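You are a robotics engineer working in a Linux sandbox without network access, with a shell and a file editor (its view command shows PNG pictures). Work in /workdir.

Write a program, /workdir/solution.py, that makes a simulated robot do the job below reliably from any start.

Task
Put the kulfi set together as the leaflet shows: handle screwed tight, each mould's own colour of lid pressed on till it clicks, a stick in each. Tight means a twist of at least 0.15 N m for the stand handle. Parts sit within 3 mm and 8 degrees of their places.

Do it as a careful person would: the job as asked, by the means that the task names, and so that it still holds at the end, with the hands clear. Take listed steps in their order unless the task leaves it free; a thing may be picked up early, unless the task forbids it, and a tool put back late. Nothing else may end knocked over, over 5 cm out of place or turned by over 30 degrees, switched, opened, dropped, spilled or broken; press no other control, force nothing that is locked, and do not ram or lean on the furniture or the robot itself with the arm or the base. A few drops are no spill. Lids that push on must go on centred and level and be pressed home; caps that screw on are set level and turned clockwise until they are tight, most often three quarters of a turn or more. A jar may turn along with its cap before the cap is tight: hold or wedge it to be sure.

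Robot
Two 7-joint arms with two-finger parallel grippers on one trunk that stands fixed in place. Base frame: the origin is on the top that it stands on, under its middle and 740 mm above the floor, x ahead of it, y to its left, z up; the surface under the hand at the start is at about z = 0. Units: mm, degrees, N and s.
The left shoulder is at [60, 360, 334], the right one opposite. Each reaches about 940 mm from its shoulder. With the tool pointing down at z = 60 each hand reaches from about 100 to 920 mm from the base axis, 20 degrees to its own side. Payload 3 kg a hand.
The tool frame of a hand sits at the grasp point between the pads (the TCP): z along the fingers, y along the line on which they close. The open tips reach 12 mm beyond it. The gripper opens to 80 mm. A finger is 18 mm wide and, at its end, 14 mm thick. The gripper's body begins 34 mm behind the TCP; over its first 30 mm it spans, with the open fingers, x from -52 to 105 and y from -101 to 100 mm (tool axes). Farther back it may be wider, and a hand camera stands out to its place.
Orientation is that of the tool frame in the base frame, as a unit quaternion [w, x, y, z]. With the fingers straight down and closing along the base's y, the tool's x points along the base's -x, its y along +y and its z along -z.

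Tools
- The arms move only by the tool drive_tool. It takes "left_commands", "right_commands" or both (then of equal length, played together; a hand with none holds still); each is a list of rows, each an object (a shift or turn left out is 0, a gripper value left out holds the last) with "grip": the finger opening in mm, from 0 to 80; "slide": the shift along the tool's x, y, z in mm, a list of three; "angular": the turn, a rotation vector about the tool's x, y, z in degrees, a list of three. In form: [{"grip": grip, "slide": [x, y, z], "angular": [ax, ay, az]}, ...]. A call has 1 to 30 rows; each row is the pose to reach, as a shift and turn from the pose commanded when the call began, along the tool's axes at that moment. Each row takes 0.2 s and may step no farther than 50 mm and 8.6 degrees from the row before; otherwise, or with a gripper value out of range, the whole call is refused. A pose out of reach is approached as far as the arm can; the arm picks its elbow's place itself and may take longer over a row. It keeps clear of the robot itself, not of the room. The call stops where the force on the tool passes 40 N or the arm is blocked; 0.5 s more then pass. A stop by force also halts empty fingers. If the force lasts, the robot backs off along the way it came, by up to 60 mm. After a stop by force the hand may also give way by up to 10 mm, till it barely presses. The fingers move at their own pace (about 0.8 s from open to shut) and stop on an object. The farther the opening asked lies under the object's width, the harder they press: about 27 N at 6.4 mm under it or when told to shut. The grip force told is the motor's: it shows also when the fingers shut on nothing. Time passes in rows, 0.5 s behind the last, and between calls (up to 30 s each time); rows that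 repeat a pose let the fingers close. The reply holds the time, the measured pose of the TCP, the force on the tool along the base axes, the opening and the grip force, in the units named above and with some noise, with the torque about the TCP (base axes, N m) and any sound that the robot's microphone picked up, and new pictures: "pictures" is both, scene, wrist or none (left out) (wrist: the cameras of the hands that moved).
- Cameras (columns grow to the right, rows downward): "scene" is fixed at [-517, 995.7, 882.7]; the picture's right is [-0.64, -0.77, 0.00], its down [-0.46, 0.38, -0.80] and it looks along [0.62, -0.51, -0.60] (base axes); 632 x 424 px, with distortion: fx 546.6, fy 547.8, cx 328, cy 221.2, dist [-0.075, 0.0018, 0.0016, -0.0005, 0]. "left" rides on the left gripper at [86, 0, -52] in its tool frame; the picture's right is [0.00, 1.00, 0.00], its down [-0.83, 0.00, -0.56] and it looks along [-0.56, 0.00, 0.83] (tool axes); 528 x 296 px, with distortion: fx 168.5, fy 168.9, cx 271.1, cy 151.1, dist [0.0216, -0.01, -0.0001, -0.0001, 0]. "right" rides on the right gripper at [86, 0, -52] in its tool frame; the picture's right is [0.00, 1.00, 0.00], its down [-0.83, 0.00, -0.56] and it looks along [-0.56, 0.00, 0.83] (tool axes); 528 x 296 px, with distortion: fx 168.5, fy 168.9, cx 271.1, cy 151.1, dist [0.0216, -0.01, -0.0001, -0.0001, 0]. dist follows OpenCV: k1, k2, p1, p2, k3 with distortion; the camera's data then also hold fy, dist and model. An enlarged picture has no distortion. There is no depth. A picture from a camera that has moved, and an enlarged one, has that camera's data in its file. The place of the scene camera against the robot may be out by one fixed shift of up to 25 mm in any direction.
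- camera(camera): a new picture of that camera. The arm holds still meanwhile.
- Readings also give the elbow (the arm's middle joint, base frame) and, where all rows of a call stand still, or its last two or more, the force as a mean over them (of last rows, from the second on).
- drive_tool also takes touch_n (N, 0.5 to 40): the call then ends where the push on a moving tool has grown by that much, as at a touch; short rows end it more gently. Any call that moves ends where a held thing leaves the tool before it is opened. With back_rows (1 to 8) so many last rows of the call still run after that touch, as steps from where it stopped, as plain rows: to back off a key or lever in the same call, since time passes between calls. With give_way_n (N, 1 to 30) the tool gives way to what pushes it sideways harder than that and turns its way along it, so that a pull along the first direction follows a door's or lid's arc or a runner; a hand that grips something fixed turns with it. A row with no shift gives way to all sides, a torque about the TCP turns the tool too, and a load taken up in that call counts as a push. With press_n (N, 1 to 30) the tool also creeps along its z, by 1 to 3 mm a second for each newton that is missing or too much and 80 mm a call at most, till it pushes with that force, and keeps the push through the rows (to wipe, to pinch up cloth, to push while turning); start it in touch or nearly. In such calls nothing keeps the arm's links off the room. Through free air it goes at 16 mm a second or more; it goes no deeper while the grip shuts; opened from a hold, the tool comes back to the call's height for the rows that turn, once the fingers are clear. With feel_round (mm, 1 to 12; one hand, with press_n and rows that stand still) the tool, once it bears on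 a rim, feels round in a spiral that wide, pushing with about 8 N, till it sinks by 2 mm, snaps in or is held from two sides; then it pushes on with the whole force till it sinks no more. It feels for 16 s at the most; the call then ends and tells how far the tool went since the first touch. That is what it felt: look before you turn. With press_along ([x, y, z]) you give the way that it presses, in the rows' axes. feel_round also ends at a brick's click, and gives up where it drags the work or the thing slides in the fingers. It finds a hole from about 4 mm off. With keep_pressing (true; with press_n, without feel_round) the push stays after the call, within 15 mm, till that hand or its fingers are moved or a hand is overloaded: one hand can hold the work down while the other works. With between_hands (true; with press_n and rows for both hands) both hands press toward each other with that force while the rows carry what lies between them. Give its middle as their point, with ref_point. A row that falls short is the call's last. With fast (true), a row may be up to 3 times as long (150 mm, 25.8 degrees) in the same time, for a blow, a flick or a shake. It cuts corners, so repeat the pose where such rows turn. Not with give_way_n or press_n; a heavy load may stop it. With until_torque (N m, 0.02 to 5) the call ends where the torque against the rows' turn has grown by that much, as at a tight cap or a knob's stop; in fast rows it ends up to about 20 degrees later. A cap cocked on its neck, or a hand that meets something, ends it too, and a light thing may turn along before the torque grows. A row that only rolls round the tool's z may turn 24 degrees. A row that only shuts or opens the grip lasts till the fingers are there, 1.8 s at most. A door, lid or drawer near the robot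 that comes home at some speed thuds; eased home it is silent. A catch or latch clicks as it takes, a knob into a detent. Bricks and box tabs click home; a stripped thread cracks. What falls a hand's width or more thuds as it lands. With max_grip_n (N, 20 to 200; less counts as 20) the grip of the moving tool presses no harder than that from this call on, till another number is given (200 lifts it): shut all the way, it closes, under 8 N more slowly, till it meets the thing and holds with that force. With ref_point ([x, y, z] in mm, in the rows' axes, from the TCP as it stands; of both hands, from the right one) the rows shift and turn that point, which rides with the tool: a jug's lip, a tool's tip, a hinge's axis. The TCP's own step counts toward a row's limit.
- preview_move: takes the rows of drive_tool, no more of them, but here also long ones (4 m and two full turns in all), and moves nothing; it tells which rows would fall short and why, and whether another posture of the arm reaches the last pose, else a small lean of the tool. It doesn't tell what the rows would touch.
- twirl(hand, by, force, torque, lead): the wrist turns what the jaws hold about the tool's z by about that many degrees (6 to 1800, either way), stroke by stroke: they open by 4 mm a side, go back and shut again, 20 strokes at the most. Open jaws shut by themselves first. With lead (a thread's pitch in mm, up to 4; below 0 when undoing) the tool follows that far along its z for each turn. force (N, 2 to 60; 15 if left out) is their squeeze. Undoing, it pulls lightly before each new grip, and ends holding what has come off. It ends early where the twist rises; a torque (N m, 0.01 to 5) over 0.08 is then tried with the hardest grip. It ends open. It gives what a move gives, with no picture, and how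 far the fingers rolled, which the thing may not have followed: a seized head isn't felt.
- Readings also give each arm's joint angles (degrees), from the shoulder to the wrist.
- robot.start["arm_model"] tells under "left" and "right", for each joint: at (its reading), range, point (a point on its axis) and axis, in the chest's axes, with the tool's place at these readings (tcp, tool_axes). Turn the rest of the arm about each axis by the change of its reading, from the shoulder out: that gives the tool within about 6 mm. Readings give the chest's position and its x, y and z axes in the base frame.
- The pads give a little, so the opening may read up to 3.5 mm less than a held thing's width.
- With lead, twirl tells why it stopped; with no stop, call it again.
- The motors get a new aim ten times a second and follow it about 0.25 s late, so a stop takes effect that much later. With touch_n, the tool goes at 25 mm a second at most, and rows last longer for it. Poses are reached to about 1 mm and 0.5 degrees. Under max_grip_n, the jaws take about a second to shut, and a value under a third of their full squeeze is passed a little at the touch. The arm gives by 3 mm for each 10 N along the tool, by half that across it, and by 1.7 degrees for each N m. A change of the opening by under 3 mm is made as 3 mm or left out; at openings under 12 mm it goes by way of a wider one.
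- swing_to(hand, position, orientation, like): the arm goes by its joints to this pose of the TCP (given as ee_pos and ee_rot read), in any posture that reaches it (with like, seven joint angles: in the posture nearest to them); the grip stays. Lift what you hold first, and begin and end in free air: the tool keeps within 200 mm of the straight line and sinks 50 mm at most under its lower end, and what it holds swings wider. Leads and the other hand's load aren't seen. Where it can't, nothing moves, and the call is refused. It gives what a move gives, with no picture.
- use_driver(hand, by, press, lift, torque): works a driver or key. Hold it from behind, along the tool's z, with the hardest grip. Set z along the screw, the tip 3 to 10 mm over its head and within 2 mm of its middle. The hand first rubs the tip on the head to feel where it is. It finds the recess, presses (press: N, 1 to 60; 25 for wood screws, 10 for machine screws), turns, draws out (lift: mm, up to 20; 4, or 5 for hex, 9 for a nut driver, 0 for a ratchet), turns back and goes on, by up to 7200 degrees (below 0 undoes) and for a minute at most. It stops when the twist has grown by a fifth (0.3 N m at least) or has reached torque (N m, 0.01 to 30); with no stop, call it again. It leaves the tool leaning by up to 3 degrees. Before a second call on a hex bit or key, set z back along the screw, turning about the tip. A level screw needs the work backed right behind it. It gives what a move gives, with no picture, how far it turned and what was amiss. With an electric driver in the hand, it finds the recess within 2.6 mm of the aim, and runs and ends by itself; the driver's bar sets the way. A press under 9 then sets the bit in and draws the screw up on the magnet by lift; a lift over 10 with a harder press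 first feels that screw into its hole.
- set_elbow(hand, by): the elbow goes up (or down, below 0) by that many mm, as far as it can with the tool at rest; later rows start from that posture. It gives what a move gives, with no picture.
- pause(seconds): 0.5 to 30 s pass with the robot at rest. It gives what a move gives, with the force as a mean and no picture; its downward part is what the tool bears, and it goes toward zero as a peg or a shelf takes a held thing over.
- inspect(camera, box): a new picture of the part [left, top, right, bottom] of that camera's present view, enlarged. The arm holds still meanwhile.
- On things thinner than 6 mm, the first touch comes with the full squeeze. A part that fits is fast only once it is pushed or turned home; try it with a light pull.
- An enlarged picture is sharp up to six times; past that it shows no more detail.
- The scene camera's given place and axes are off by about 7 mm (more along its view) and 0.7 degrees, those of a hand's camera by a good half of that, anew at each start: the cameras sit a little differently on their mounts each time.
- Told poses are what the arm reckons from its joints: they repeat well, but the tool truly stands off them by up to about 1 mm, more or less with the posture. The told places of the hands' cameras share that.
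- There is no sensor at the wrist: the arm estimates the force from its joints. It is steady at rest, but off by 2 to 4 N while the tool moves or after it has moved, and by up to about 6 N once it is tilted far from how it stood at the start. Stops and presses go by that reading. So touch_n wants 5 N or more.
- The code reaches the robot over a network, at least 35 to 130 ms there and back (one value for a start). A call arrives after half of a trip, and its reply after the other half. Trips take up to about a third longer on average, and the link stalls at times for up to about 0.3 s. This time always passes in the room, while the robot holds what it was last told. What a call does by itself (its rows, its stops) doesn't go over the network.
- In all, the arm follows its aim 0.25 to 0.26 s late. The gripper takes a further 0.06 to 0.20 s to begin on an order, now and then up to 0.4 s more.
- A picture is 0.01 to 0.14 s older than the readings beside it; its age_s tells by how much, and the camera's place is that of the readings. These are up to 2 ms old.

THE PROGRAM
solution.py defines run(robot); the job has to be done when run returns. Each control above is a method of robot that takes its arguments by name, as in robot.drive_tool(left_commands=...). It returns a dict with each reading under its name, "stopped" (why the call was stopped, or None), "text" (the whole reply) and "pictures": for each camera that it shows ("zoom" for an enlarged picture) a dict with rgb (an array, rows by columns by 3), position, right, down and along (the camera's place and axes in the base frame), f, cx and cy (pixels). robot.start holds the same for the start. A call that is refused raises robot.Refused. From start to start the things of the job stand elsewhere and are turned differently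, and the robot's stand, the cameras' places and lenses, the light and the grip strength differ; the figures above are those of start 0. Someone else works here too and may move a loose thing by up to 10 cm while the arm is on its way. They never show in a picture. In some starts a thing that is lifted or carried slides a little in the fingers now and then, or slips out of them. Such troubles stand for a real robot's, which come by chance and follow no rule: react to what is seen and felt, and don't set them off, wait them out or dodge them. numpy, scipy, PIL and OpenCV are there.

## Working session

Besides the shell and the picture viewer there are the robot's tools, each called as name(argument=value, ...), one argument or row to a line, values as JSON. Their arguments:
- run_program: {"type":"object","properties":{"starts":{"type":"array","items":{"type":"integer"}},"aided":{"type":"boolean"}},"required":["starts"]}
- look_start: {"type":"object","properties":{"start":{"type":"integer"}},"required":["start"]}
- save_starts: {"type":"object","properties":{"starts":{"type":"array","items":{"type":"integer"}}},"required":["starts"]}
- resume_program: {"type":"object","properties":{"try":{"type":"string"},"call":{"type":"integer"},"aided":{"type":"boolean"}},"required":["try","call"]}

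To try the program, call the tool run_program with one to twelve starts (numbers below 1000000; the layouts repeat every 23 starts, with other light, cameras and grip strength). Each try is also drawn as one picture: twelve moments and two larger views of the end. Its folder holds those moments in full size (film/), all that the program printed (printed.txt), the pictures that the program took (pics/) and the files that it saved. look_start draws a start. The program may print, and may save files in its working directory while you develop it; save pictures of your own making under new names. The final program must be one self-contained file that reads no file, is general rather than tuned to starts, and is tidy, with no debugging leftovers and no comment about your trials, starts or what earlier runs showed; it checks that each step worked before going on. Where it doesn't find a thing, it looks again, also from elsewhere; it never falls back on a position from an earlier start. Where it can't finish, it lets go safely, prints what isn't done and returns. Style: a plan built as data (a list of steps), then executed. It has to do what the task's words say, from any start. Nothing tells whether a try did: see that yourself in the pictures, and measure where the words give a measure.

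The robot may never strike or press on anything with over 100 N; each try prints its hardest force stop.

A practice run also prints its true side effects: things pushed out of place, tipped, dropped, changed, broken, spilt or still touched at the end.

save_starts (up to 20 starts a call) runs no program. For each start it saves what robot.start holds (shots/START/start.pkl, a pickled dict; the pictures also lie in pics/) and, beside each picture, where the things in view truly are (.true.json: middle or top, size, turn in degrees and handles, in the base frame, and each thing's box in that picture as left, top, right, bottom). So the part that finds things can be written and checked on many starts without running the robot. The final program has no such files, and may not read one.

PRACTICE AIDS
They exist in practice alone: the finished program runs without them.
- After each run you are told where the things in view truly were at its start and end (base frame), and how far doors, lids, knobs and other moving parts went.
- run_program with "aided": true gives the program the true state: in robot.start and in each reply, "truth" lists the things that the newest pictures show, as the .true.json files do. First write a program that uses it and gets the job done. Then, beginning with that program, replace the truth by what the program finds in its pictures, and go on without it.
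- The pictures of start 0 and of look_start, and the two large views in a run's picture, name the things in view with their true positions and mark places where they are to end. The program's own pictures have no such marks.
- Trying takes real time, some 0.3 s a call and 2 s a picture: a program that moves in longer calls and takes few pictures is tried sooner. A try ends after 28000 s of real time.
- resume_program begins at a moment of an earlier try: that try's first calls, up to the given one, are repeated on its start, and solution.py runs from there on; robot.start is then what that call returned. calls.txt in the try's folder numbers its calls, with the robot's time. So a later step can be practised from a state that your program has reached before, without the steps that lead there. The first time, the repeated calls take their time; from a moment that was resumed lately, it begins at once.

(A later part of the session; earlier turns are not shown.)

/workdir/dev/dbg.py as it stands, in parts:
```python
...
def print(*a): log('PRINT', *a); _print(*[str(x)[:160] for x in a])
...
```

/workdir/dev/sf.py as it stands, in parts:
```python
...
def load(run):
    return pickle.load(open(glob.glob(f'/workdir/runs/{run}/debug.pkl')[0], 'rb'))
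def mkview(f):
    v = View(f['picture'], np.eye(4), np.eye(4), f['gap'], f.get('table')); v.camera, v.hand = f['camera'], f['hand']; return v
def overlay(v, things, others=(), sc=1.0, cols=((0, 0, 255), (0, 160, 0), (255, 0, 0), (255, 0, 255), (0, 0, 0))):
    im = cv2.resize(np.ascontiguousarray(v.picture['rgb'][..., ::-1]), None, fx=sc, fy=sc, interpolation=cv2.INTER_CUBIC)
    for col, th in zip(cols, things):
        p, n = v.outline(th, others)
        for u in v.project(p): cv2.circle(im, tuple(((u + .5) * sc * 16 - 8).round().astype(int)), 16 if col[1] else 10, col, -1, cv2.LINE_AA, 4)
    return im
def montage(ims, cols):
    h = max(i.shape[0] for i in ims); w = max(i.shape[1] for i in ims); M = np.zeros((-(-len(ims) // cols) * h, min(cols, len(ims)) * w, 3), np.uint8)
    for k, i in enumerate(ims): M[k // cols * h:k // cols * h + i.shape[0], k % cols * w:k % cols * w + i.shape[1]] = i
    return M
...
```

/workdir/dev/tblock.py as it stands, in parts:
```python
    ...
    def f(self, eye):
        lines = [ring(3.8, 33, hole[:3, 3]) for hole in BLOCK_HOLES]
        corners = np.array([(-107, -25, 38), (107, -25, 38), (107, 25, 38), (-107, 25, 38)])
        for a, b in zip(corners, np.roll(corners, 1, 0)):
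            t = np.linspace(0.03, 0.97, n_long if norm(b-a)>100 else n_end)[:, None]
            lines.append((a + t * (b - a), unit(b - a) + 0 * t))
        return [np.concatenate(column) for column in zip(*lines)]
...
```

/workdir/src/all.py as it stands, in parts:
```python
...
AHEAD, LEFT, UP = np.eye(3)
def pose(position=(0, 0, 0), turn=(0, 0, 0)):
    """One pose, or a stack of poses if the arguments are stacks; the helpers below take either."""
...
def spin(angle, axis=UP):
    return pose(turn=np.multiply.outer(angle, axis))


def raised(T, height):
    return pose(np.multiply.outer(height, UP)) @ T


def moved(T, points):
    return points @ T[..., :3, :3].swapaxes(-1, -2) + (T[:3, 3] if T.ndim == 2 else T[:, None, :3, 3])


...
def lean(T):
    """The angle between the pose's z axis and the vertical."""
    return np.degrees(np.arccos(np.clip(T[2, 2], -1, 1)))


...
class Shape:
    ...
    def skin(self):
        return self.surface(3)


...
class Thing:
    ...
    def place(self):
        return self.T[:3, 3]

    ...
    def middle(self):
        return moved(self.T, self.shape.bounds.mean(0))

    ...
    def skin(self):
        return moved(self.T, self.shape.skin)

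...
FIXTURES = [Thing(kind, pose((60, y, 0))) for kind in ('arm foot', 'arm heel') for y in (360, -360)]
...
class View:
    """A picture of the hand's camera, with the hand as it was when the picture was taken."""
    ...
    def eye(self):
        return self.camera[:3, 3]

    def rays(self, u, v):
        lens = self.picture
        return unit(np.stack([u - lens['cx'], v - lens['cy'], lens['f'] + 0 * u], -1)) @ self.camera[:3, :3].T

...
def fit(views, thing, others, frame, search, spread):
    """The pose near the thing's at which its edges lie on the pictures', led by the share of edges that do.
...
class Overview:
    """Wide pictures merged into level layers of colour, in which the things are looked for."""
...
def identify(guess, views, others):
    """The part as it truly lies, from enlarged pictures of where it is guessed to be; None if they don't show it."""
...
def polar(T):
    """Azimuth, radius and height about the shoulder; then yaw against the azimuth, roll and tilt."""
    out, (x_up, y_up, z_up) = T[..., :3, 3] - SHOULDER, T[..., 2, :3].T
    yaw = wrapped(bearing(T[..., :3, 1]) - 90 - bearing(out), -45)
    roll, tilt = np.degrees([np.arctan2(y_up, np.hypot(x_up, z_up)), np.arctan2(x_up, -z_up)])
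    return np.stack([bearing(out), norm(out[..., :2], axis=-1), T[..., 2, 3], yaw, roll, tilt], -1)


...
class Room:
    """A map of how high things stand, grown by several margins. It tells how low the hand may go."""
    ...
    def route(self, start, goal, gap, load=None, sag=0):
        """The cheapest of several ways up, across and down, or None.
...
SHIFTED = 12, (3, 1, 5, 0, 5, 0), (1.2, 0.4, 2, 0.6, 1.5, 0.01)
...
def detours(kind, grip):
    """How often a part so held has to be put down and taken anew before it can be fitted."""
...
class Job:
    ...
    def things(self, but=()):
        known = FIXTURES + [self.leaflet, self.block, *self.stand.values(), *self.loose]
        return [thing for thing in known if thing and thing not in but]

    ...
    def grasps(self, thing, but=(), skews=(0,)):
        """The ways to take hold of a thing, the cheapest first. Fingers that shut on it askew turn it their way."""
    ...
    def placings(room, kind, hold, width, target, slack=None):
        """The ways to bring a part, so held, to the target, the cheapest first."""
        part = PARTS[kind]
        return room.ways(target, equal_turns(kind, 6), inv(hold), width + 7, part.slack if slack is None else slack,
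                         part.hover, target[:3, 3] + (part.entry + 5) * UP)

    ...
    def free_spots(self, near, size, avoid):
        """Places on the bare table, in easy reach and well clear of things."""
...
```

```bash
cd /workdir && cat > dev/r471.py <<'EOF'
import sys,json,pickle; sys.path.insert(0,'/workdir/src'); sys.path.insert(0,'/workdir/dev')
from all import *; from sf import overlay,montage
np.set_printoptions(precision=1,suppress=True,linewidth=200)
D=pickle.load(open('/workdir/runs/041_start31337/debug.pkl','rb')); St=D['stocks'][1]; table=D['fits'][-1]['views'][0]['table']
def view(k,gap):
    j=json.load(open(f'/workdir/runs/040_start31337/pics/{k:03d}_zoom.json')); j['rgb']=cv2.imread(f'/workdir/runs/040_start31337/pics/{k:03d}_zoom.png')[...,::-1]
    return View(j,St['mount'],St['in_hand'],gap,table)
v=view(465,56); t=Thing('lid',pose((109,-3,0)),'yellow')
q,T=fit([v],t,[],pose(t.middle),(12,12,0,0,0,0),(12,12,.4,.02,.02,.01)); print(q,T[:3,3],polar(v.hand)); a=overlay(v,[t,Thing('lid',T,'yellow')])
w=view(471,42); print(polar(w.hand),w.hand[:3,3])
t=Thing('lid',raised(T,20),'yellow'); hold=inv(w.hand)@t.T; print(hold[:3,3])
frame=w.hand@spin(np.degrees(np.arctan2(hold[0,2],hold[2,2])),LEFT)
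q,T2=fit([w],t,[],frame,*SHIFTED[1:]); print(q,T2[:3,3],lean(T2),(inv(w.hand)@T2)[:3,3]); b=overlay(w,[t,Thing('lid',T2,'yellow')])
cv2.imwrite('/workdir/v/b.png',montage([a,b],2))
pickle.dump(inv(w.hand)@T2,open('/tmp/hold471.pkl','wb'))
EOF
python3 dev/r471.py
```

```text
0.6789663554341705 [107.9  -1.1   0.6] [ -82.5  365.3   76.1 -117.8    0.7  -36.1]
[ -82.4  365.9   42.1 -119.4    0.6  -36.1] [108.4  -2.7  42.1]
[11.8 -1.6 18. ]
0.7301312516394415 [109.   -2.2  22.1] 0.4761231717968235 [12.1 -0.9 15.9]
```

View /workdir/v/b.png

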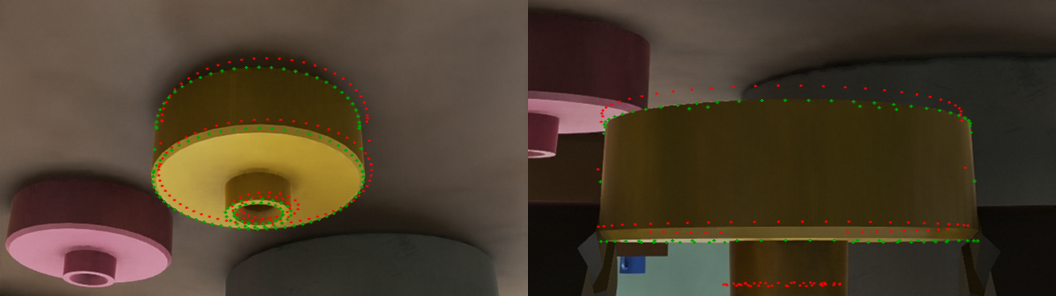

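```bash
cd /workdir && ls runs/040_start31337/pics | grep -E '^4[2-4]._left.png' ; cat > dev/r472.py <<'EOF'
import sys,json,pickle,glob; sys.path.insert(0,'/workdir/src'); sys.path.insert(0,'/workdir/dev')
from all import *
np.set_printoptions(precision=1,suppress=True,linewidth=200)
D=pickle.load(open('/workdir/runs/041_start31337/debug.pkl','rb')); St=D['stocks'][1]
def view(f,gap=80,table=None):
    j=json.load(open(f[:-3]+'json')); j['rgb']=cv2.imread(f)[...,::-1]
    return View(j,St['mount'],St['in_hand'],gap,table)
ov=Overview([view(f) for f in sorted(glob.glob('/workdir/runs/040_start31337/pics/4[2-4]?_left.png'))])
job=Job.__new__(Job); job.overview=ov
job.leaflet,job.block,job.stand,job.loose,_=pickle.load(open('/tmp/state_11.pkl','rb'))
job.loose=[t for t in job.loose if norm(t.place[:2]-(168,30))>5]
hold=pickle.load(open('/tmp/hold471.pkl','rb')); w=view('/workdir/runs/040_start31337/pics/471_zoom.png')
lid=Thing('lid',w.hand@hold,'yellow'); room=Room(job.things())
for spot in job.free_spots(lid.middle,21.9,()):
    ways=job.placings(room,'lid',hold,43.8,spot,8); print(spot[:3,3],len(ways))
    for way in ways[:20:2]:
        then=job.grasps(Thing('lid',way.T@hold))
        r=room.route(w.hand,raised(way.T,30),42,moved(hold,lid.shape.skin[:500]),8)
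        print('   ',polar(way.T),f'{way.cost:.1f} rise {way.rise:.1f}',any(detours('lid',x.grip)<=0 and x.cost<20 for x in then),r is not None)
EOF
python3 dev/r472.py
```

```text
427_left.png
430_left.png
433_left.png
436_left.png
439_left.png
442_left.png
[168. -63.   0.] 22
    [-75.7 437.3  20.  -87.8   0.5 -36.5] 5.3 rise 2.5 True True
    [-75.7 437.3  20.  -99.7   0.5 -36.5] 5.4 rise 2.5 True True
    [ -75.7  437.2   20.  -105.7    0.5  -36.5] 5.5 rise 2.5 True True
    [ -75.7  437.1   20.  -117.7    0.5  -36.5] 5.7 rise 2.5 True True
    [ -75.8  437.    20.  -129.7    0.5  -36.5] 5.8 rise 2.5 True True
    [ -75.8  436.8   20.  -141.7    0.5  -36.5] 6.0 rise 2.5 True True
    [ -75.8  436.7   20.  -153.7    0.5  -36.5] 6.1 rise 2.5 True True
    [ -75.8  436.6   20.  -159.7    0.5  -36.5] 7.5 rise 2.5 True True
    [ -75.8  436.5   20.  -165.7    0.5  -36.5] 9.9 rise 2.5 True True
    [-75.7 437.3  20.  -57.8   0.5 -36.5] 12.9 rise 2.5 True True
[231. -45.   0.] 39
    [-67.1 440.4  20.  -87.8   0.5 -36.5] 5.3 rise 2.5 True True
    [-67.1 440.4  20.  -81.8   0.5 -36.5] 5.4 rise 2.5 True True
    [ -67.2  440.3   20.  -105.7    0.5  -36.5] 5.5 rise 2.5 True True
    [ -67.2  440.2   20.  -117.7    0.5  -36.5] 5.7 rise 2.5 True True
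    [ -67.2  440.    20.  -129.7    0.5  -36.5] 5.8 rise 2.5 True True
    [ -67.2  439.9   20.  -141.7    0.5  -36.5] 6.0 rise 2.5 True True
    [ -67.2  439.7   20.  -153.7    0.5  -36.5] 6.1 rise 2.5 True True
    [ -67.2  439.7   20.  -159.7    0.5  -36.5] 7.5 rise 2.5 True True
    [ -67.2  439.6   20.  -165.7    0.5  -36.5] 9.9 rise 2.5 True True
    [-67.  440.   20.   -9.9   0.5 -36.5] 12.3 rise 2.5 True True
[186.   0.   0.] 25
    [-70.7 382.2  20.  -87.8   0.5 -36.5] 5.3 rise 2.5 True True
    [-70.8 382.1  20.  -99.7   0.5 -36.5] 5.4 rise 2.5 True True
    [ -70.8  382.    20.  -111.7    0.5  -36.5] 5.6 rise 2.5 True True
    [ -70.8  381.9   20.  -123.7    0.5  -36.5] 5.7 rise 2.5 True True
    [ -70.8  381.8   20.  -135.7    0.5  -36.5] 5.9 rise 2.5 True True
    [ -70.8  381.6   20.  -147.7    0.5  -36.5] 6.0 rise 2.5 True True
    [-70.7 382.2  20.  -81.8   0.5 -36.5] 6.8 rise 2.5 True True
    [-70.7 382.2  20.  -75.8   0.5 -36.5] 9.5 rise 4.0 True True
    [-70.7 382.2  20.  -69.8   0.5 -36.5] 12.4 rise 2.5 True True
    [-70.6 382.   20.  -27.9   0.5 -36.5] 16.5 rise 2.5 True True
[ 105. -117.    0.] 15
    [-84.6 479.9  20.  -87.8   0.5 -36.5] 5.3 rise 2.5 True True
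    [-84.7 479.8  20.  -99.7   0.5 -36.5] 5.4 rise 2.5 True True
    [ -84.7  479.7   20.  -111.7    0.5  -36.5] 5.6 rise 2.5 True True
    [ -84.7  479.6   20.  -123.7    0.5  -36.5] 5.7 rise 2.5 True True
    [ -84.7  479.5   20.  -135.7    0.5  -36.5] 5.9 rise 2.5 True True
    [ -84.7  479.4   20.  -141.7    0.5  -36.5] 7.9 rise 2.5 True True
    [ -84.7  479.2   20.  -153.7    0.5  -36.5] 9.9 rise 2.5 True True
    [ -84.7  479.1   20.  -165.7    0.5  -36.5] 19.2 rise 2.5 True False
[276.   0.   0.] 33
    [ -59.1  420.5   20.  -105.7    0.5  -36.5] 5.5 rise 2.5 True True
    [ -59.1  420.4   20.  -117.7    0.5  -36.5] 5.7 rise 2.5 True True
    [ -59.1  420.2   20.  -129.7    0.5  -36.5] 5.8 rise 2.5 True True
    [ -59.1  420.2   20.  -135.7    0.5  -36.5] 5.9 rise 2.5 True True
    [-59.1 420.6  20.  -87.8   0.5 -36.5] 6.0 rise 4.0 True True
    [-59.1 420.5  20.  -93.8   0.5 -36.5] 6.0 rise 4.0 True True
    [-59.1 420.5  20.  -99.7   0.5 -36.5] 6.1 rise 4.0 True True
    [-59.  420.6  20.  -75.8   0.5 -36.5] 7.9 rise 2.5 True True
    [ -59.1  419.8   20.  -165.7    0.5  -36.5] 10.0 rise 2.5 True True
    [-58.9 419.9  20.    8.1   0.5 -36.5] 12.5 rise 2.5 True True
```

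```bash
cd /workdir && sed -n '/^class Overview/,$p' src/b_vision.py; sed -n '/^class Thing/,/^FIXTURES/p' src/a_geometry.py; sed -n '305,330p' src/a_geometry.py
```

```text
class Overview:
    """Wide pictures merged into level layers of colour, in which the things are looked for."""
    CELL = 3.0
    X, Y = np.meshgrid(np.arange(-300, 900, CELL), np.arange(-450, 1000, CELL), indexing='ij')

    def __init__(self, views):
        self.views = views
        floor = self.points(0)[150:290:4, 120:390:4]
        self.table = np.median(np.concatenate([view.sample(floor, view.image)[view.shows(floor)] for view in views]), 0)
        for view in views:
            view.table = self.table
        self.layers = {}

    def points(self, z):
        return np.stack([self.X, self.Y, z + 0 * self.X], -1)

    def layer(self, z, colour):
        if (z, colour) not in self.layers:
            total = sum(view.sample(self.points(z), np.dstack([view.match(colour) * view.free, view.free]))
                        for view in self.views)
            self.layers[z, colour] = total[..., 0] / (total[..., 1] + 0.3)
        return self.layers[z, colour]

    def match(self, thing, heights):
        """For each cell, how well the thing would fit there: its colour inside it, and none around it."""
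        cells = int(norm(thing.shape.bounds, axis=1).max() / self.CELL) + 6
        x, y = self.CELL * np.mgrid[-cells:cells + 1, -cells:cells + 1]
        score = 0
        for z in heights:
            inside = thing.distance(np.stack([x, y, z + 0 * x], -1)) < 0
            gap = self.CELL * cv2.distanceTransform((~inside).astype(np.uint8), cv2.DIST_L2, 5)
            around = (gap > 3.5) & (gap < 13)
            kernel = (inside / inside.sum() - around / around.sum()).astype(np.float32)
            score = score + cv2.filter2D(self.layer(z, thing.colour), -1, kernel)
        return score / len(heights)

    def likeness(self, thing):
        """How well the thing's silhouette is filled with its colour, and its surround is not (0 to 1)."""
        total = seen = 0
        for view in self.views:
            skin = thing.skin
            u, v = view.project(skin[view.shows(skin)]).round().astype(int).T
            inside = np.zeros(view.free.shape, np.uint8)
            inside[v, u] = 1
            inside = cv2.morphologyEx(inside, cv2.MORPH_CLOSE, None)
            around = cv2.dilate(inside, None, iterations=4) > cv2.dilate(inside, None)
            if len(u) > 0.7 * len(skin) and view.free[v, u].mean() > 0.7:
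                colour = view.match(thing.colour) * view.free
                total += colour[inside > 0].mean() * (1 - colour[around].mean()) ** 2
                seen += 1
        return total / (seen + 0.2)

    def guesses(self, kind, colour, stances, heights, taken):
        """The few places, clear of what is `taken`, where such a thing fits best; each with its likeness."""
        scores = np.array([self.match(Thing(kind, T, colour), heights) for T in stances])
        best = scores.max(0) * (self.bare(150) > 0.25)
        found = []
        for _ in range(40):
            i, j = np.unravel_index(best.argmax(), best.shape)
            if len(found) == 8 or best[i, j] < 0.12:
                break
            thing = Thing(kind, pose((self.X[i, j], self.Y[i, j], 0)) @ stances[scores[:, i, j].argmax()], colour)
            if not overlaps(thing, taken):
                found.append((self.likeness(thing), thing))
            best[np.hypot(self.X - self.X[i, j], self.Y - self.Y[i, j]) < 25] = 0
        return found

    def bare(self, radius):
        """For each cell, the share of bare table within `radius` of it."""
        kernel = disc(radius / self.CELL).astype(np.float32)
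        return cv2.filter2D(self.layer(2, 'table'), -1, kernel / kernel.sum())

    def inset(self):
        """For each cell, how far it lies inside the part of the table that is surely clear of its edge."""
        hull = cv2.convexHull(np.argwhere(self.bare(90) > 0.8)[:, ::-1].astype(np.int32))
        inside = cv2.fillConvexPoly(np.zeros(self.X.shape, np.uint8), hull, 1)
        return self.CELL * cv2.distanceTransform(inside, cv2.DIST_L2, 5)

    def on_table(self, points):
        cells = ((points[:, :2] - (self.X[0, 0], self.Y[0, 0])) / self.CELL).astype(int)
        return self.bare(150)[tuple(np.clip(cells, 0, np.array(self.X.shape) - 1).T)] > 0.25


class Hunt:
    """Looks for a part in any pose: the one in which its colour fills its outline in all views, and no more."""

    def __init__(self, kind, colour, views, others):
        self.kind, self.colour, self.others = kind, colour, others
        self.random, shape = np.random.default_rng(0), SHAPES[kind]
        self.centre, skin = pose(shape.bounds.mean(0)), shape.skin[:60]
        probes = np.concatenate([skin + depth * shape.outward(skin) for depth in (-1.5, 3)])
        self.probes = moved(inv(self.centre), probes)
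        self.evidence = [self.weigh(view) for view in views]

    def weigh(self, view):
        """For each pixel: how far off the known things are, the match of colour, the way to unexplained colour."""
        depth, explained = np.full(view.size[::-1], 2000, np.float32), np.zeros(view.size[::-1], np.float32)
        for thing in self.others:
            skin = thing.skin[view.shows(thing.skin)]
            u, v = view.project(skin).round().astype(int).T
            np.minimum.at(depth, (v, u), norm(skin - view.eye, axis=1).astype(np.float32))
            if thing.colour in (self.colour, None):
                explained[v, u] = 1
        scale = view.picture['f'] / view.eye[2]
        depth = cv2.erode(depth, None, iterations=int(np.ceil(1.3 * scale))) * (view.free > 0.5)
        explained = cv2.dilate(explained, None, iterations=int(np.ceil(3 * scale))) + (view.free < 0.5)
        match = view.match(self.colour) * np.where(explained, 0.7, 1)
        way = cv2.distanceTransform((match < 0.75).astype(np.uint8), cv2.DIST_L2, 3).clip(0, 999) / scale
        return view, np.dstack([depth, match, way]).astype(np.float32)

    def scores(self, frames, blur):
        if len(frames) > 1000:
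            return np.concatenate([self.scores(half, blur) for half in np.array_split(frames, 2)])
        points, total = moved(frames, self.probes), 0
        for view, maps in self.evidence:
            depth, match, way = np.moveaxis(view.sample(points, maps), -1, 0)
            match = np.maximum(match, np.exp(-way / blur))
            inside, around = np.split(np.where(norm(points - view.eye, axis=-1) > depth + 4, 0.6, match), 2, axis=1)
            total += 2 * inside.mean(1) - around.mean(1)
        return total / len(self.evidence) + 0.03 * np.minimum(points[:, :60, 2].min(1), 0)

    def seeds(self, count, allowed):
        """Frames turned any way, on the rays through unexplained colour; half of them near the table."""
        places = []
        for view, maps in self.evidence:
            v, u = np.nonzero(maps[..., 1] > 0.75)
            if len(u):
                rays = view.rays(*self.random.choice(np.c_[u, v], 4 * count).T)
                heights = self.random.uniform(0, self.random.choice((22, 150), len(rays)))
                points = view.eye + rays * ((heights - view.eye[2]) / np.minimum(rays[:, 2], -0.1))[:, None]
                places += list(points[allowed(points)][:count // len(self.evidence)])
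        places = np.reshape(places, (-1, 3))
        return pose(places, Rotation.random(len(places), self.random).as_rotvec(degrees=True))

    def has_room(self, thing):
        """Whether the thing could be there. Only the block is solid; the other things may hold part of it."""
        blocks = [other for other in self.others if other.kind == 'block']
        return distance_to(self.others, thing.middle) > -2 and np.min(distance_to(blocks, thing.skin)) > -5

    def guesses(self, allowed):
        """The few poses that fit best, as things, from places for which `allowed` holds."""
        frames = self.seeds(5000, allowed)
        if not len(frames):
            return []
        scores, lever = self.scores(frames, 10), np.radians(norm(self.probes, axis=1).max())
        for k, step in enumerate(np.geomspace(14, 0.6, 20)):
            frames = frames[np.argsort(-scores)[:max(24, 120 - 12 * k)]]
            noise = step * self.random.normal(size=(24, 6)) * self.random.random((24, 1))
            noise[0] = 0
            trials = frames[:, None] @ pose(noise[:, :3], noise[:, 3:] / lever)
            scores = self.scores(trials.reshape(-1, 4, 4), 0.7 * step).reshape(len(frames), -1)
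            frames, scores = trials[np.arange(len(frames)), scores.argmax(1)], scores.max(1)
        found = []
        for k in np.argsort(-scores):
            thing = Thing(self.kind, frames[k] @ inv(self.centre), self.colour)
            alike = any(thing.resembles(other) and abs(thing.T[:3, 2] @ other.T[:3, 2]) > 0.94 for other in found)
            if scores[k] > max(0.72, scores.max() - 0.2) and not alike and self.has_room(thing):
                found.append(thing)
        return found[:4]


def identify(guess, views, others):
    """The part as it truly lies, from enlarged pictures of where it is guessed to be; None if they don't show it."""
    if not views:
        return None
    kind, colour, shape = guess.kind, guess.colour, guess.shape
    hunted = Hunt(kind, colour, views, others).guesses(lambda points: norm(points - guess.middle, axis=1) < 80)
    trials = [guess.T] + [thing.T @ end for thing in hunted for end in shape.stances[:1 if kind == 'stick' else 3:2]]
    turn, twist, centre = 300 / max(shape.bounds.max(), 40), 4 * (kind == 'holder'), pose(shape.height / 2 * UP)
    quality, T = max((fit(views, Thing(kind, T, colour), others, T @ centre, (1.5, 1.5, 3, turn, turn, twist),
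                          (3, 3, 3, turn, turn, twist + 0.01)) for T in trials), key=lambda result: result[0])
    thing = Thing(kind, T, colour)
    rest_on_table(thing)
    return thing if quality >= (0.46 if kind == 'stick' else SURE) else None  # any straight edge fits half a stick


class Thing:
    def __init__(self, kind, T, colour=None):
        self.kind, self.T, self.colour, self.shape = kind, T, colour, SHAPES[kind]
        self.stray = False  # whether it has left the place where it was laid out

    def __str__(self):
        return f'{self.colour} {self.kind}' if self.kind in ('mould', 'lid') else self.kind

    @property
    def place(self):
        return self.T[:3, 3]

    @property
    def middle(self):
        return moved(self.T, self.shape.bounds.mean(0))

    @property
    def top(self):
        return moved(self.T, self.shape.height * UP)

    @property
    def heading(self):
        """The bearing of its x axis or, if it lies on its side, of its top end."""
        return bearing(self.T[:3, 2 if 45 < lean(self.T) < 135 else 0])

    @property
    def stands(self):
        """Whether it is upright on the table or in the block."""
        return lean(self.T) < 6 and self.place[2] < 7

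    @property
    def skin(self):
        return moved(self.T, self.shape.skin)

    def resembles(self, other):
        return (self.kind, self.colour) == (other.kind, other.colour) and norm(self.middle - other.middle) < 15

    def distance(self, points):
        return self.shape.distance(moved(inv(self.T), points))

    def edges(self, eye):
        points, tangents = self.shape.edges(moved(inv(self.T), eye))
        return moved(self.T, points), tangents @ self.T[:3, :3].T


SHOULDER, UPPER_ARM, FOREARM = np.array([60.0, 360.0, 334.0]), 327, 393
FIXTURES = [Thing(kind, pose((60, y, 0))) for kind in ('arm foot', 'arm heel') for y in (360, -360)]
def distance_to(solids, points):
    return functools.reduce(np.minimum, (solid.distance(points) for solid in solids), np.inf)


def overlaps(thing, others):
    return np.min(distance_to(others, thing.skin[:300])) < -5 or any(map(thing.resembles, others))


def rest_on_table(thing):
    """If the thing is seen very nearly in one of its stances on the table, take it to be exactly so."""
    for stance in thing.shape.stances:
        turned = Thing(thing.kind, spin(thing.heading - Thing(thing.kind, stance).heading) @ stance)
        shift = thing.middle - turned.middle
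        if abs(lean(stance) - lean(thing.T)) < 230 / max(thing.shape.height, 30) and abs(shift[2]) < 2.5:
            thing.T = pose(shift * (1, 1, 0)) @ turned.T
```

```bash
cd /workdir && cat > dev/r473.py <<'EOF'
import sys,json,pickle,glob; sys.path.insert(0,'/workdir/src'); sys.path.insert(0,'/workdir/dev')
from all import *; import all as M; from sf import overlay,montage
np.set_printoptions(precision=1,suppress=True,linewidth=200)
D=pickle.load(open('/workdir/runs/041_start31337/debug.pkl','rb')); St=D['stocks'][1]; table=D['fits'][-1]['views'][0]['table']
def view(k,gap=80):
    j=json.load(open(f'/workdir/runs/040_start31337/pics/{k:03d}_zoom.json')); j['rgb']=cv2.imread(f'/workdir/runs/040_start31337/pics/{k:03d}_zoom.png')[...,::-1]
    return View(j,St['mount'],St['in_hand'],gap,table)
CASES=[((446,449,452,455),0),((511,514,517,520),90),((576,579,582,585),180),((624,627,630,634),180),((734,738,741,744),90),((797,800,803,806),90)]
def aim(views):
    A=np.zeros((3,3));b=np.zeros(3)
    for v in views:
        d=v.rays(*(v.size/2)[:,None])[0]; P=np.eye(3)-np.outer(d,d); A+=P; b+=P@v.eye
    return np.linalg.solve(A,b)
if __name__=='__main__':
  f0=M.fit
  def f(views,t,*a):
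    q,T=f0(views,t,*a); print(f'     trial lean {lean(t.T):.0f} head {t.heading:.0f} -> q {q:.2f} lean {lean(T):.0f} head {Thing("lid",T).heading:.0f} mid',Thing('lid',T).middle); return q,T
  M.fit=f; ims=[]
  for ks,truth in CASES:
    views=[view(k) for k in ks]; c=aim(views); print(ks,truth,c)
    r=identify(Thing('lid',pose(c-(0,0,9.6)),'yellow'),views,FIXTURES); print('  ->',r.middle,round(lean(r.T)),round(r.heading))
    ims+=[overlay(v,[r,r]) for v in views]
  cv2.imwrite('/workdir/v/b.png',cv2.resize(montage(ims,4),None,fx=.8,fy=.8))
EOF
python3 dev/r473.py
```

```text
(446, 449, 452, 455) 0 [109.4  -0.1  10.7]
     trial lean 0 head 0 -> q 0.80 lean 1 head 0 mid [108.6  -1.2  11. ]
     trial lean 9 head 111 -> q 0.81 lean 0 head 110 mid [108.6  -1.2  11. ]
     trial lean 171 head -69 -> q 0.22 lean 166 head -69 mid [108.6  -2.3   6.8]
  -> [108.6  -1.2   9.6] 0 110
(511, 514, 517, 520) 90 [253.  -39.5  21.6]
     trial lean 0 head 0 -> q 0.12 lean 8 head 0 mid [253.5 -40.   25.2]
     trial lean 86 head 113 -> q 0.48 lean 91 head 114 mid [252.  -35.4  24. ]
     trial lean 94 head -67 -> q 0.31 lean 95 head -67 mid [253.7 -38.8  24.9]
  -> [252.  -35.4  21.9] 90 114
(576, 579, 582, 585) 180 [227.9 -48.2  17.1]
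     trial lean 0 head 0 -> q 0.66 lean 0 head -0 mid [227.5 -50.2  17.7]
     trial lean 164 head -148 -> q 0.46 lean 175 head -148 mid [227.2 -50.3  12. ]
     trial lean 16 head 32 -> q 0.41 lean 7 head 32 mid [228.1 -50.1  17.3]
     trial lean 14 head -104 -> q 0.55 lean 3 head -104 mid [227.6 -50.2  18.3]
     trial lean 166 head 76 -> q 0.25 lean 156 head 74 mid [227.5 -50.1  17.9]
     trial lean 30 head -101 -> q 0.28 lean 30 head -103 mid [230.6 -52.1  18.7]
     trial lean 150 head 79 -> q 0.24 lean 148 head 76 mid [229.2 -49.6  19.3]
     trial lean 54 head 144 -> q 0.20 lean 57 head 145 mid [223.  -43.5  24.6]
     trial lean 126 head -36 -> q 0.15 lean 123 head -44 mid [222.6 -46.3  26.7]
  -> [227.5 -50.2  17.7] 0 0
(624, 627, 630, 634) 180 [228.2 -49.7  14.9]
     trial lean 0 head 0 -> q 0.60 lean 1 head 0 mid [227.3 -50.6  17.4]
     trial lean 166 head -141 -> q 0.53 lean 178 head -140 mid [227.5 -51.   10.4]
     trial lean 14 head 39 -> q 0.68 lean 1 head 40 mid [227.4 -50.6  17.3]
     trial lean 24 head -65 -> q 0.36 lean 22 head -63 mid [228.3 -49.1  16.9]
     trial lean 156 head 115 -> q 0.24 lean 157 head 112 mid [227.6 -49.3  16.9]
     trial lean 48 head -29 -> q 0.24 lean 40 head -78 mid [230.8 -52.4  16.6]
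     trial lean 132 head 151 -> q 0.19 lean 132 head 148 mid [230.6 -51.4  18.6]
  -> [227.4 -50.6  17.3] 1 40
(734, 738, 741, 744) 90 [270.8 -32.   24.5]
     trial lean 0 head 0 -> q 0.13 lean 12 head 1 mid [272.1 -33.7  26.7]
     trial lean 80 head 109 -> q 0.57 lean 91 head 113 mid [269.1 -27.5  24.1]
     trial lean 100 head -71 -> q 0.39 lean 91 head -70 mid [270.9 -32.7  24.9]
  -> [269.1 -27.5  21.9] 90 113
(797, 800, 803, 806) 90 [268.3  -4.8  25.8]
     trial lean 0 head 0 -> q 0.15 lean 9 head 0 mid [269.4  -5.9  26.4]
     trial lean 90 head -29 -> q 0.52 lean 90 head -34 mid [270.5  -6.8  23.8]
     trial lean 90 head 151 -> q 0.29 lean 98 head 148 mid [267.3  -4.7  24. ]
  -> [270.5  -6.8  21.9] 90 -34
```

View /workdir/v/b.png

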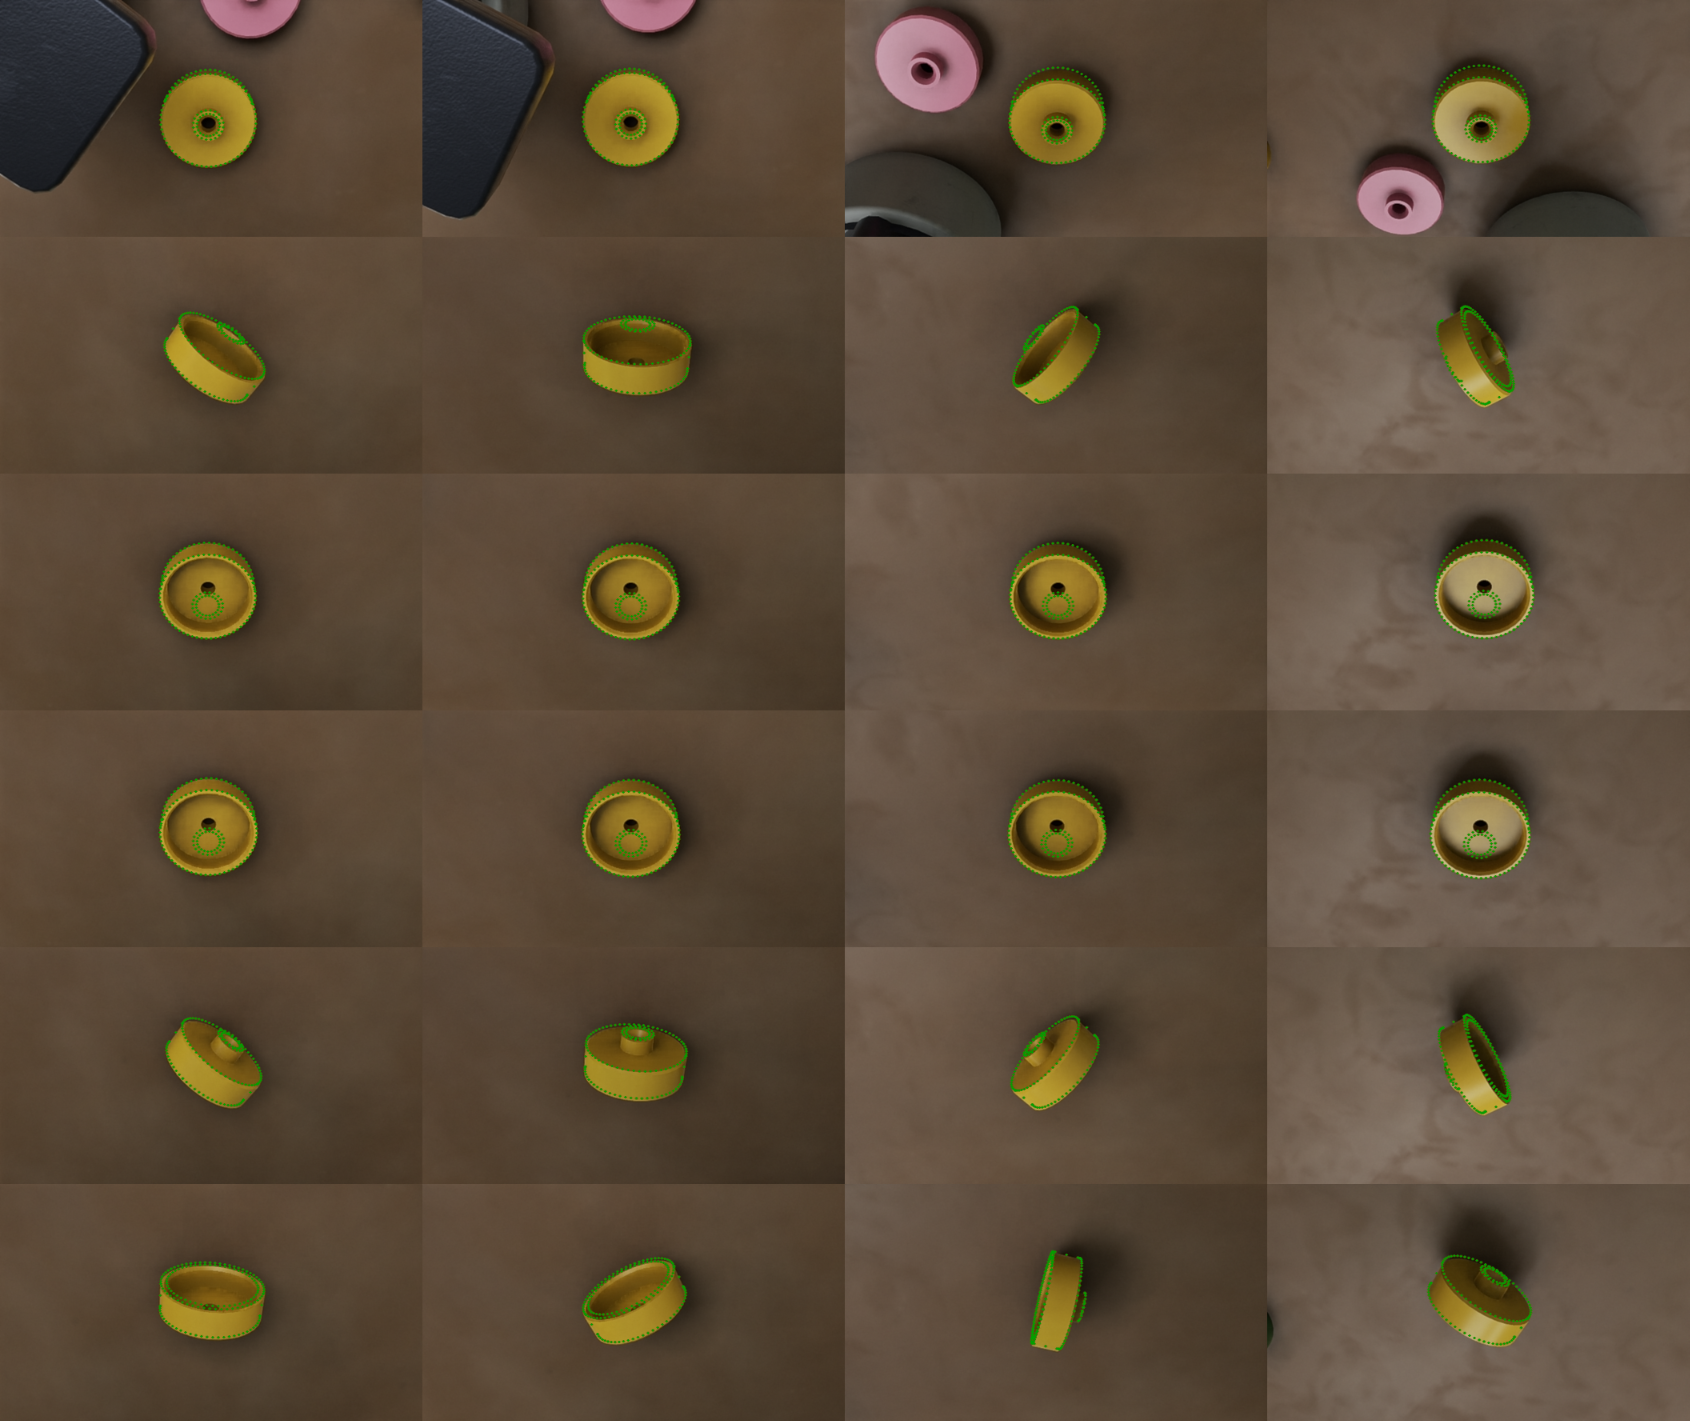

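```bash
cd /workdir && cat > dev/lidset.py <<'EOF'
"""collect four-view lid examinations from all runs' pictures"""
import sys,json,pickle,glob,os; sys.path.insert(0,'/workdir/src'); sys.path.insert(0,'/workdir/dev')
from all import *; from sf import mkview,montage
out=[]
for f in sorted(glob.glob('/workdir/runs/*/debug.pkl')):
    try: D=pickle.load(open(f,'rb'))
    except Exception as e: continue
    for k,E in enumerate(D.get('exams',[])):
        if E['views']: out.append(dict(E,name=f.split('/')[-2]+f':{k}'))
print(Counter(E['guess'][0] for E in out))
pickle.dump(out,open('/tmp/exams.pkl','wb'))
print([E['name'] for E in out if E['guess'][0]=='lid'])
EOF
python3 dev/lidset.py; ls runs | wc -l; du -sh runs; nproc; ls runs/039_start72/pics | wc -l
```

```text
Counter({'stick': 34, 'mould': 25, 'lid': 18, 'holder': 2})
['024_start9:2', '025_start11:0', '025_start11:1', '025_start2:1', '025_start2:2', '025_start2:3', '032_start25:0', '032_start33:0', '032_start33:1', '033_start26:4', '034_start32:0', '034_start36:0', '035_start75:1', '037_start56:1', '037_start57:1', '037_start84:0', '038_start66:0', '038_start68:0']
145
6.8G	runs
2
262
```

```bash
cd /workdir && cat > dev/lidtest.py <<'EOF'
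import sys,json,pickle,glob,os; sys.path.insert(0,'/workdir/src'); sys.path.insert(0,'/workdir/dev')
from all import *; import all as M; from sf import mkview,montage,overlay
import r473
np.set_printoptions(precision=2,suppress=True,linewidth=200)
def cases():
    for E in pickle.load(open('/tmp/exams.pkl','rb')):
        if E['guess'][0]=='lid': yield E['name'],Thing(*E['guess']),[mkview(v) for v in E['views']],[Thing(*t) for t in E['others']]
    for ks,truth in r473.CASES:
        views=[r473.view(k) for k in ks]; c=r473.aim(views); yield f'31337:{ks[0]}',Thing('lid',pose(c-(0,0,9.6)),'yellow'),views,FIXTURES
if __name__=='__main__':
    ims=[]; keep=[]
    for name,guess,views,others in cases():
        r=identify(guess,views,others)
        print(name,guess.colour,r and (r.middle.round(1),round(lean(r.T)),round(r.heading)),flush=True)
        if not r: continue
        keep.append((name,r.T))
        row=[overlay(v,[r,r])[38:258,154:374] for v in (views[0],views[len(views)//2],views[-1])]
        cv2.putText(row[0],name,(2,14),0,.45,(255,255,255),1); ims+=[np.ascontiguousarray(i) for i in row]
    cv2.imwrite('/workdir/v/b.png',montage(ims,9)); pickle.dump(keep,open('/tmp/lids.pkl','wb'))
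EOF
time python3 dev/lidtest.py
```

```text
024_start9:2 green (array([283.4,  53. ,   9.6]), 0, -105)
025_start11:0 pink (array([318.3, -40.5,   9.6]), 0, -55)
025_start11:1 green (array([303.2, 158.6,   9.6]), 0, 51)
025_start2:1 green (array([405.6, 154.7,  93.5]), 1, 124)
025_start2:2 yellow (array([330.2,  60.3,   9.6]), 180, -125)
025_start2:3 green (array([379.4, 264.4,  92.9]), 0, -14)
032_start25:0 green (array([187.2, -23.6,   9.6]), 0, -90)
032_start33:0 pink (array([313.3,  59. ,   9.6]), 0, -63)
032_start33:1 yellow (array([229.5,  29.4,   9.6]), 0, 117)
033_start26:4 pink (array([324.4, -61.3,   8.6]), 9, -155)
034_start32:0 green (array([356.5,  26. ,   9.6]), 0, -143)
034_start36:0 pink (array([ 252.1, -230.8,    9.6]), 0, -125)
035_start75:1 green (array([465. , -30.7,   9.6]), 0, -104)
037_start56:1 yellow (array([284.8,  21.9,   9.6]), 0, -106)
037_start57:1 pink (array([248.7, -43.7,   9.6]), 0, -79)
037_start84:0 yellow (array([ 498.3, -153.8,    9.6]), 0, 156)
038_start66:0 yellow (array([430.3, 105.3,   9.6]), 0, -45)
038_start68:0 green (array([493.6,  67. ,   9.6]), 0, -91)
31337:446 yellow (array([108.6,  -1.2,   9.6]), 0, 110)
31337:511 yellow (array([252. , -35.4,  21.9]), 90, 114)
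31337:576 yellow (array([227.5, -50.2,  17.7]), 0, 0)
31337:624 yellow (array([227.4, -50.6,  17.3]), 1, 40)
31337:734 yellow (array([269.1, -27.5,  21.9]), 90, 113)
31337:797 yellow (array([270.5,  -6.8,  21.9]), 90, -34)
real	2m2.938s
user	2m8.180s
sys	0m2.237s
```

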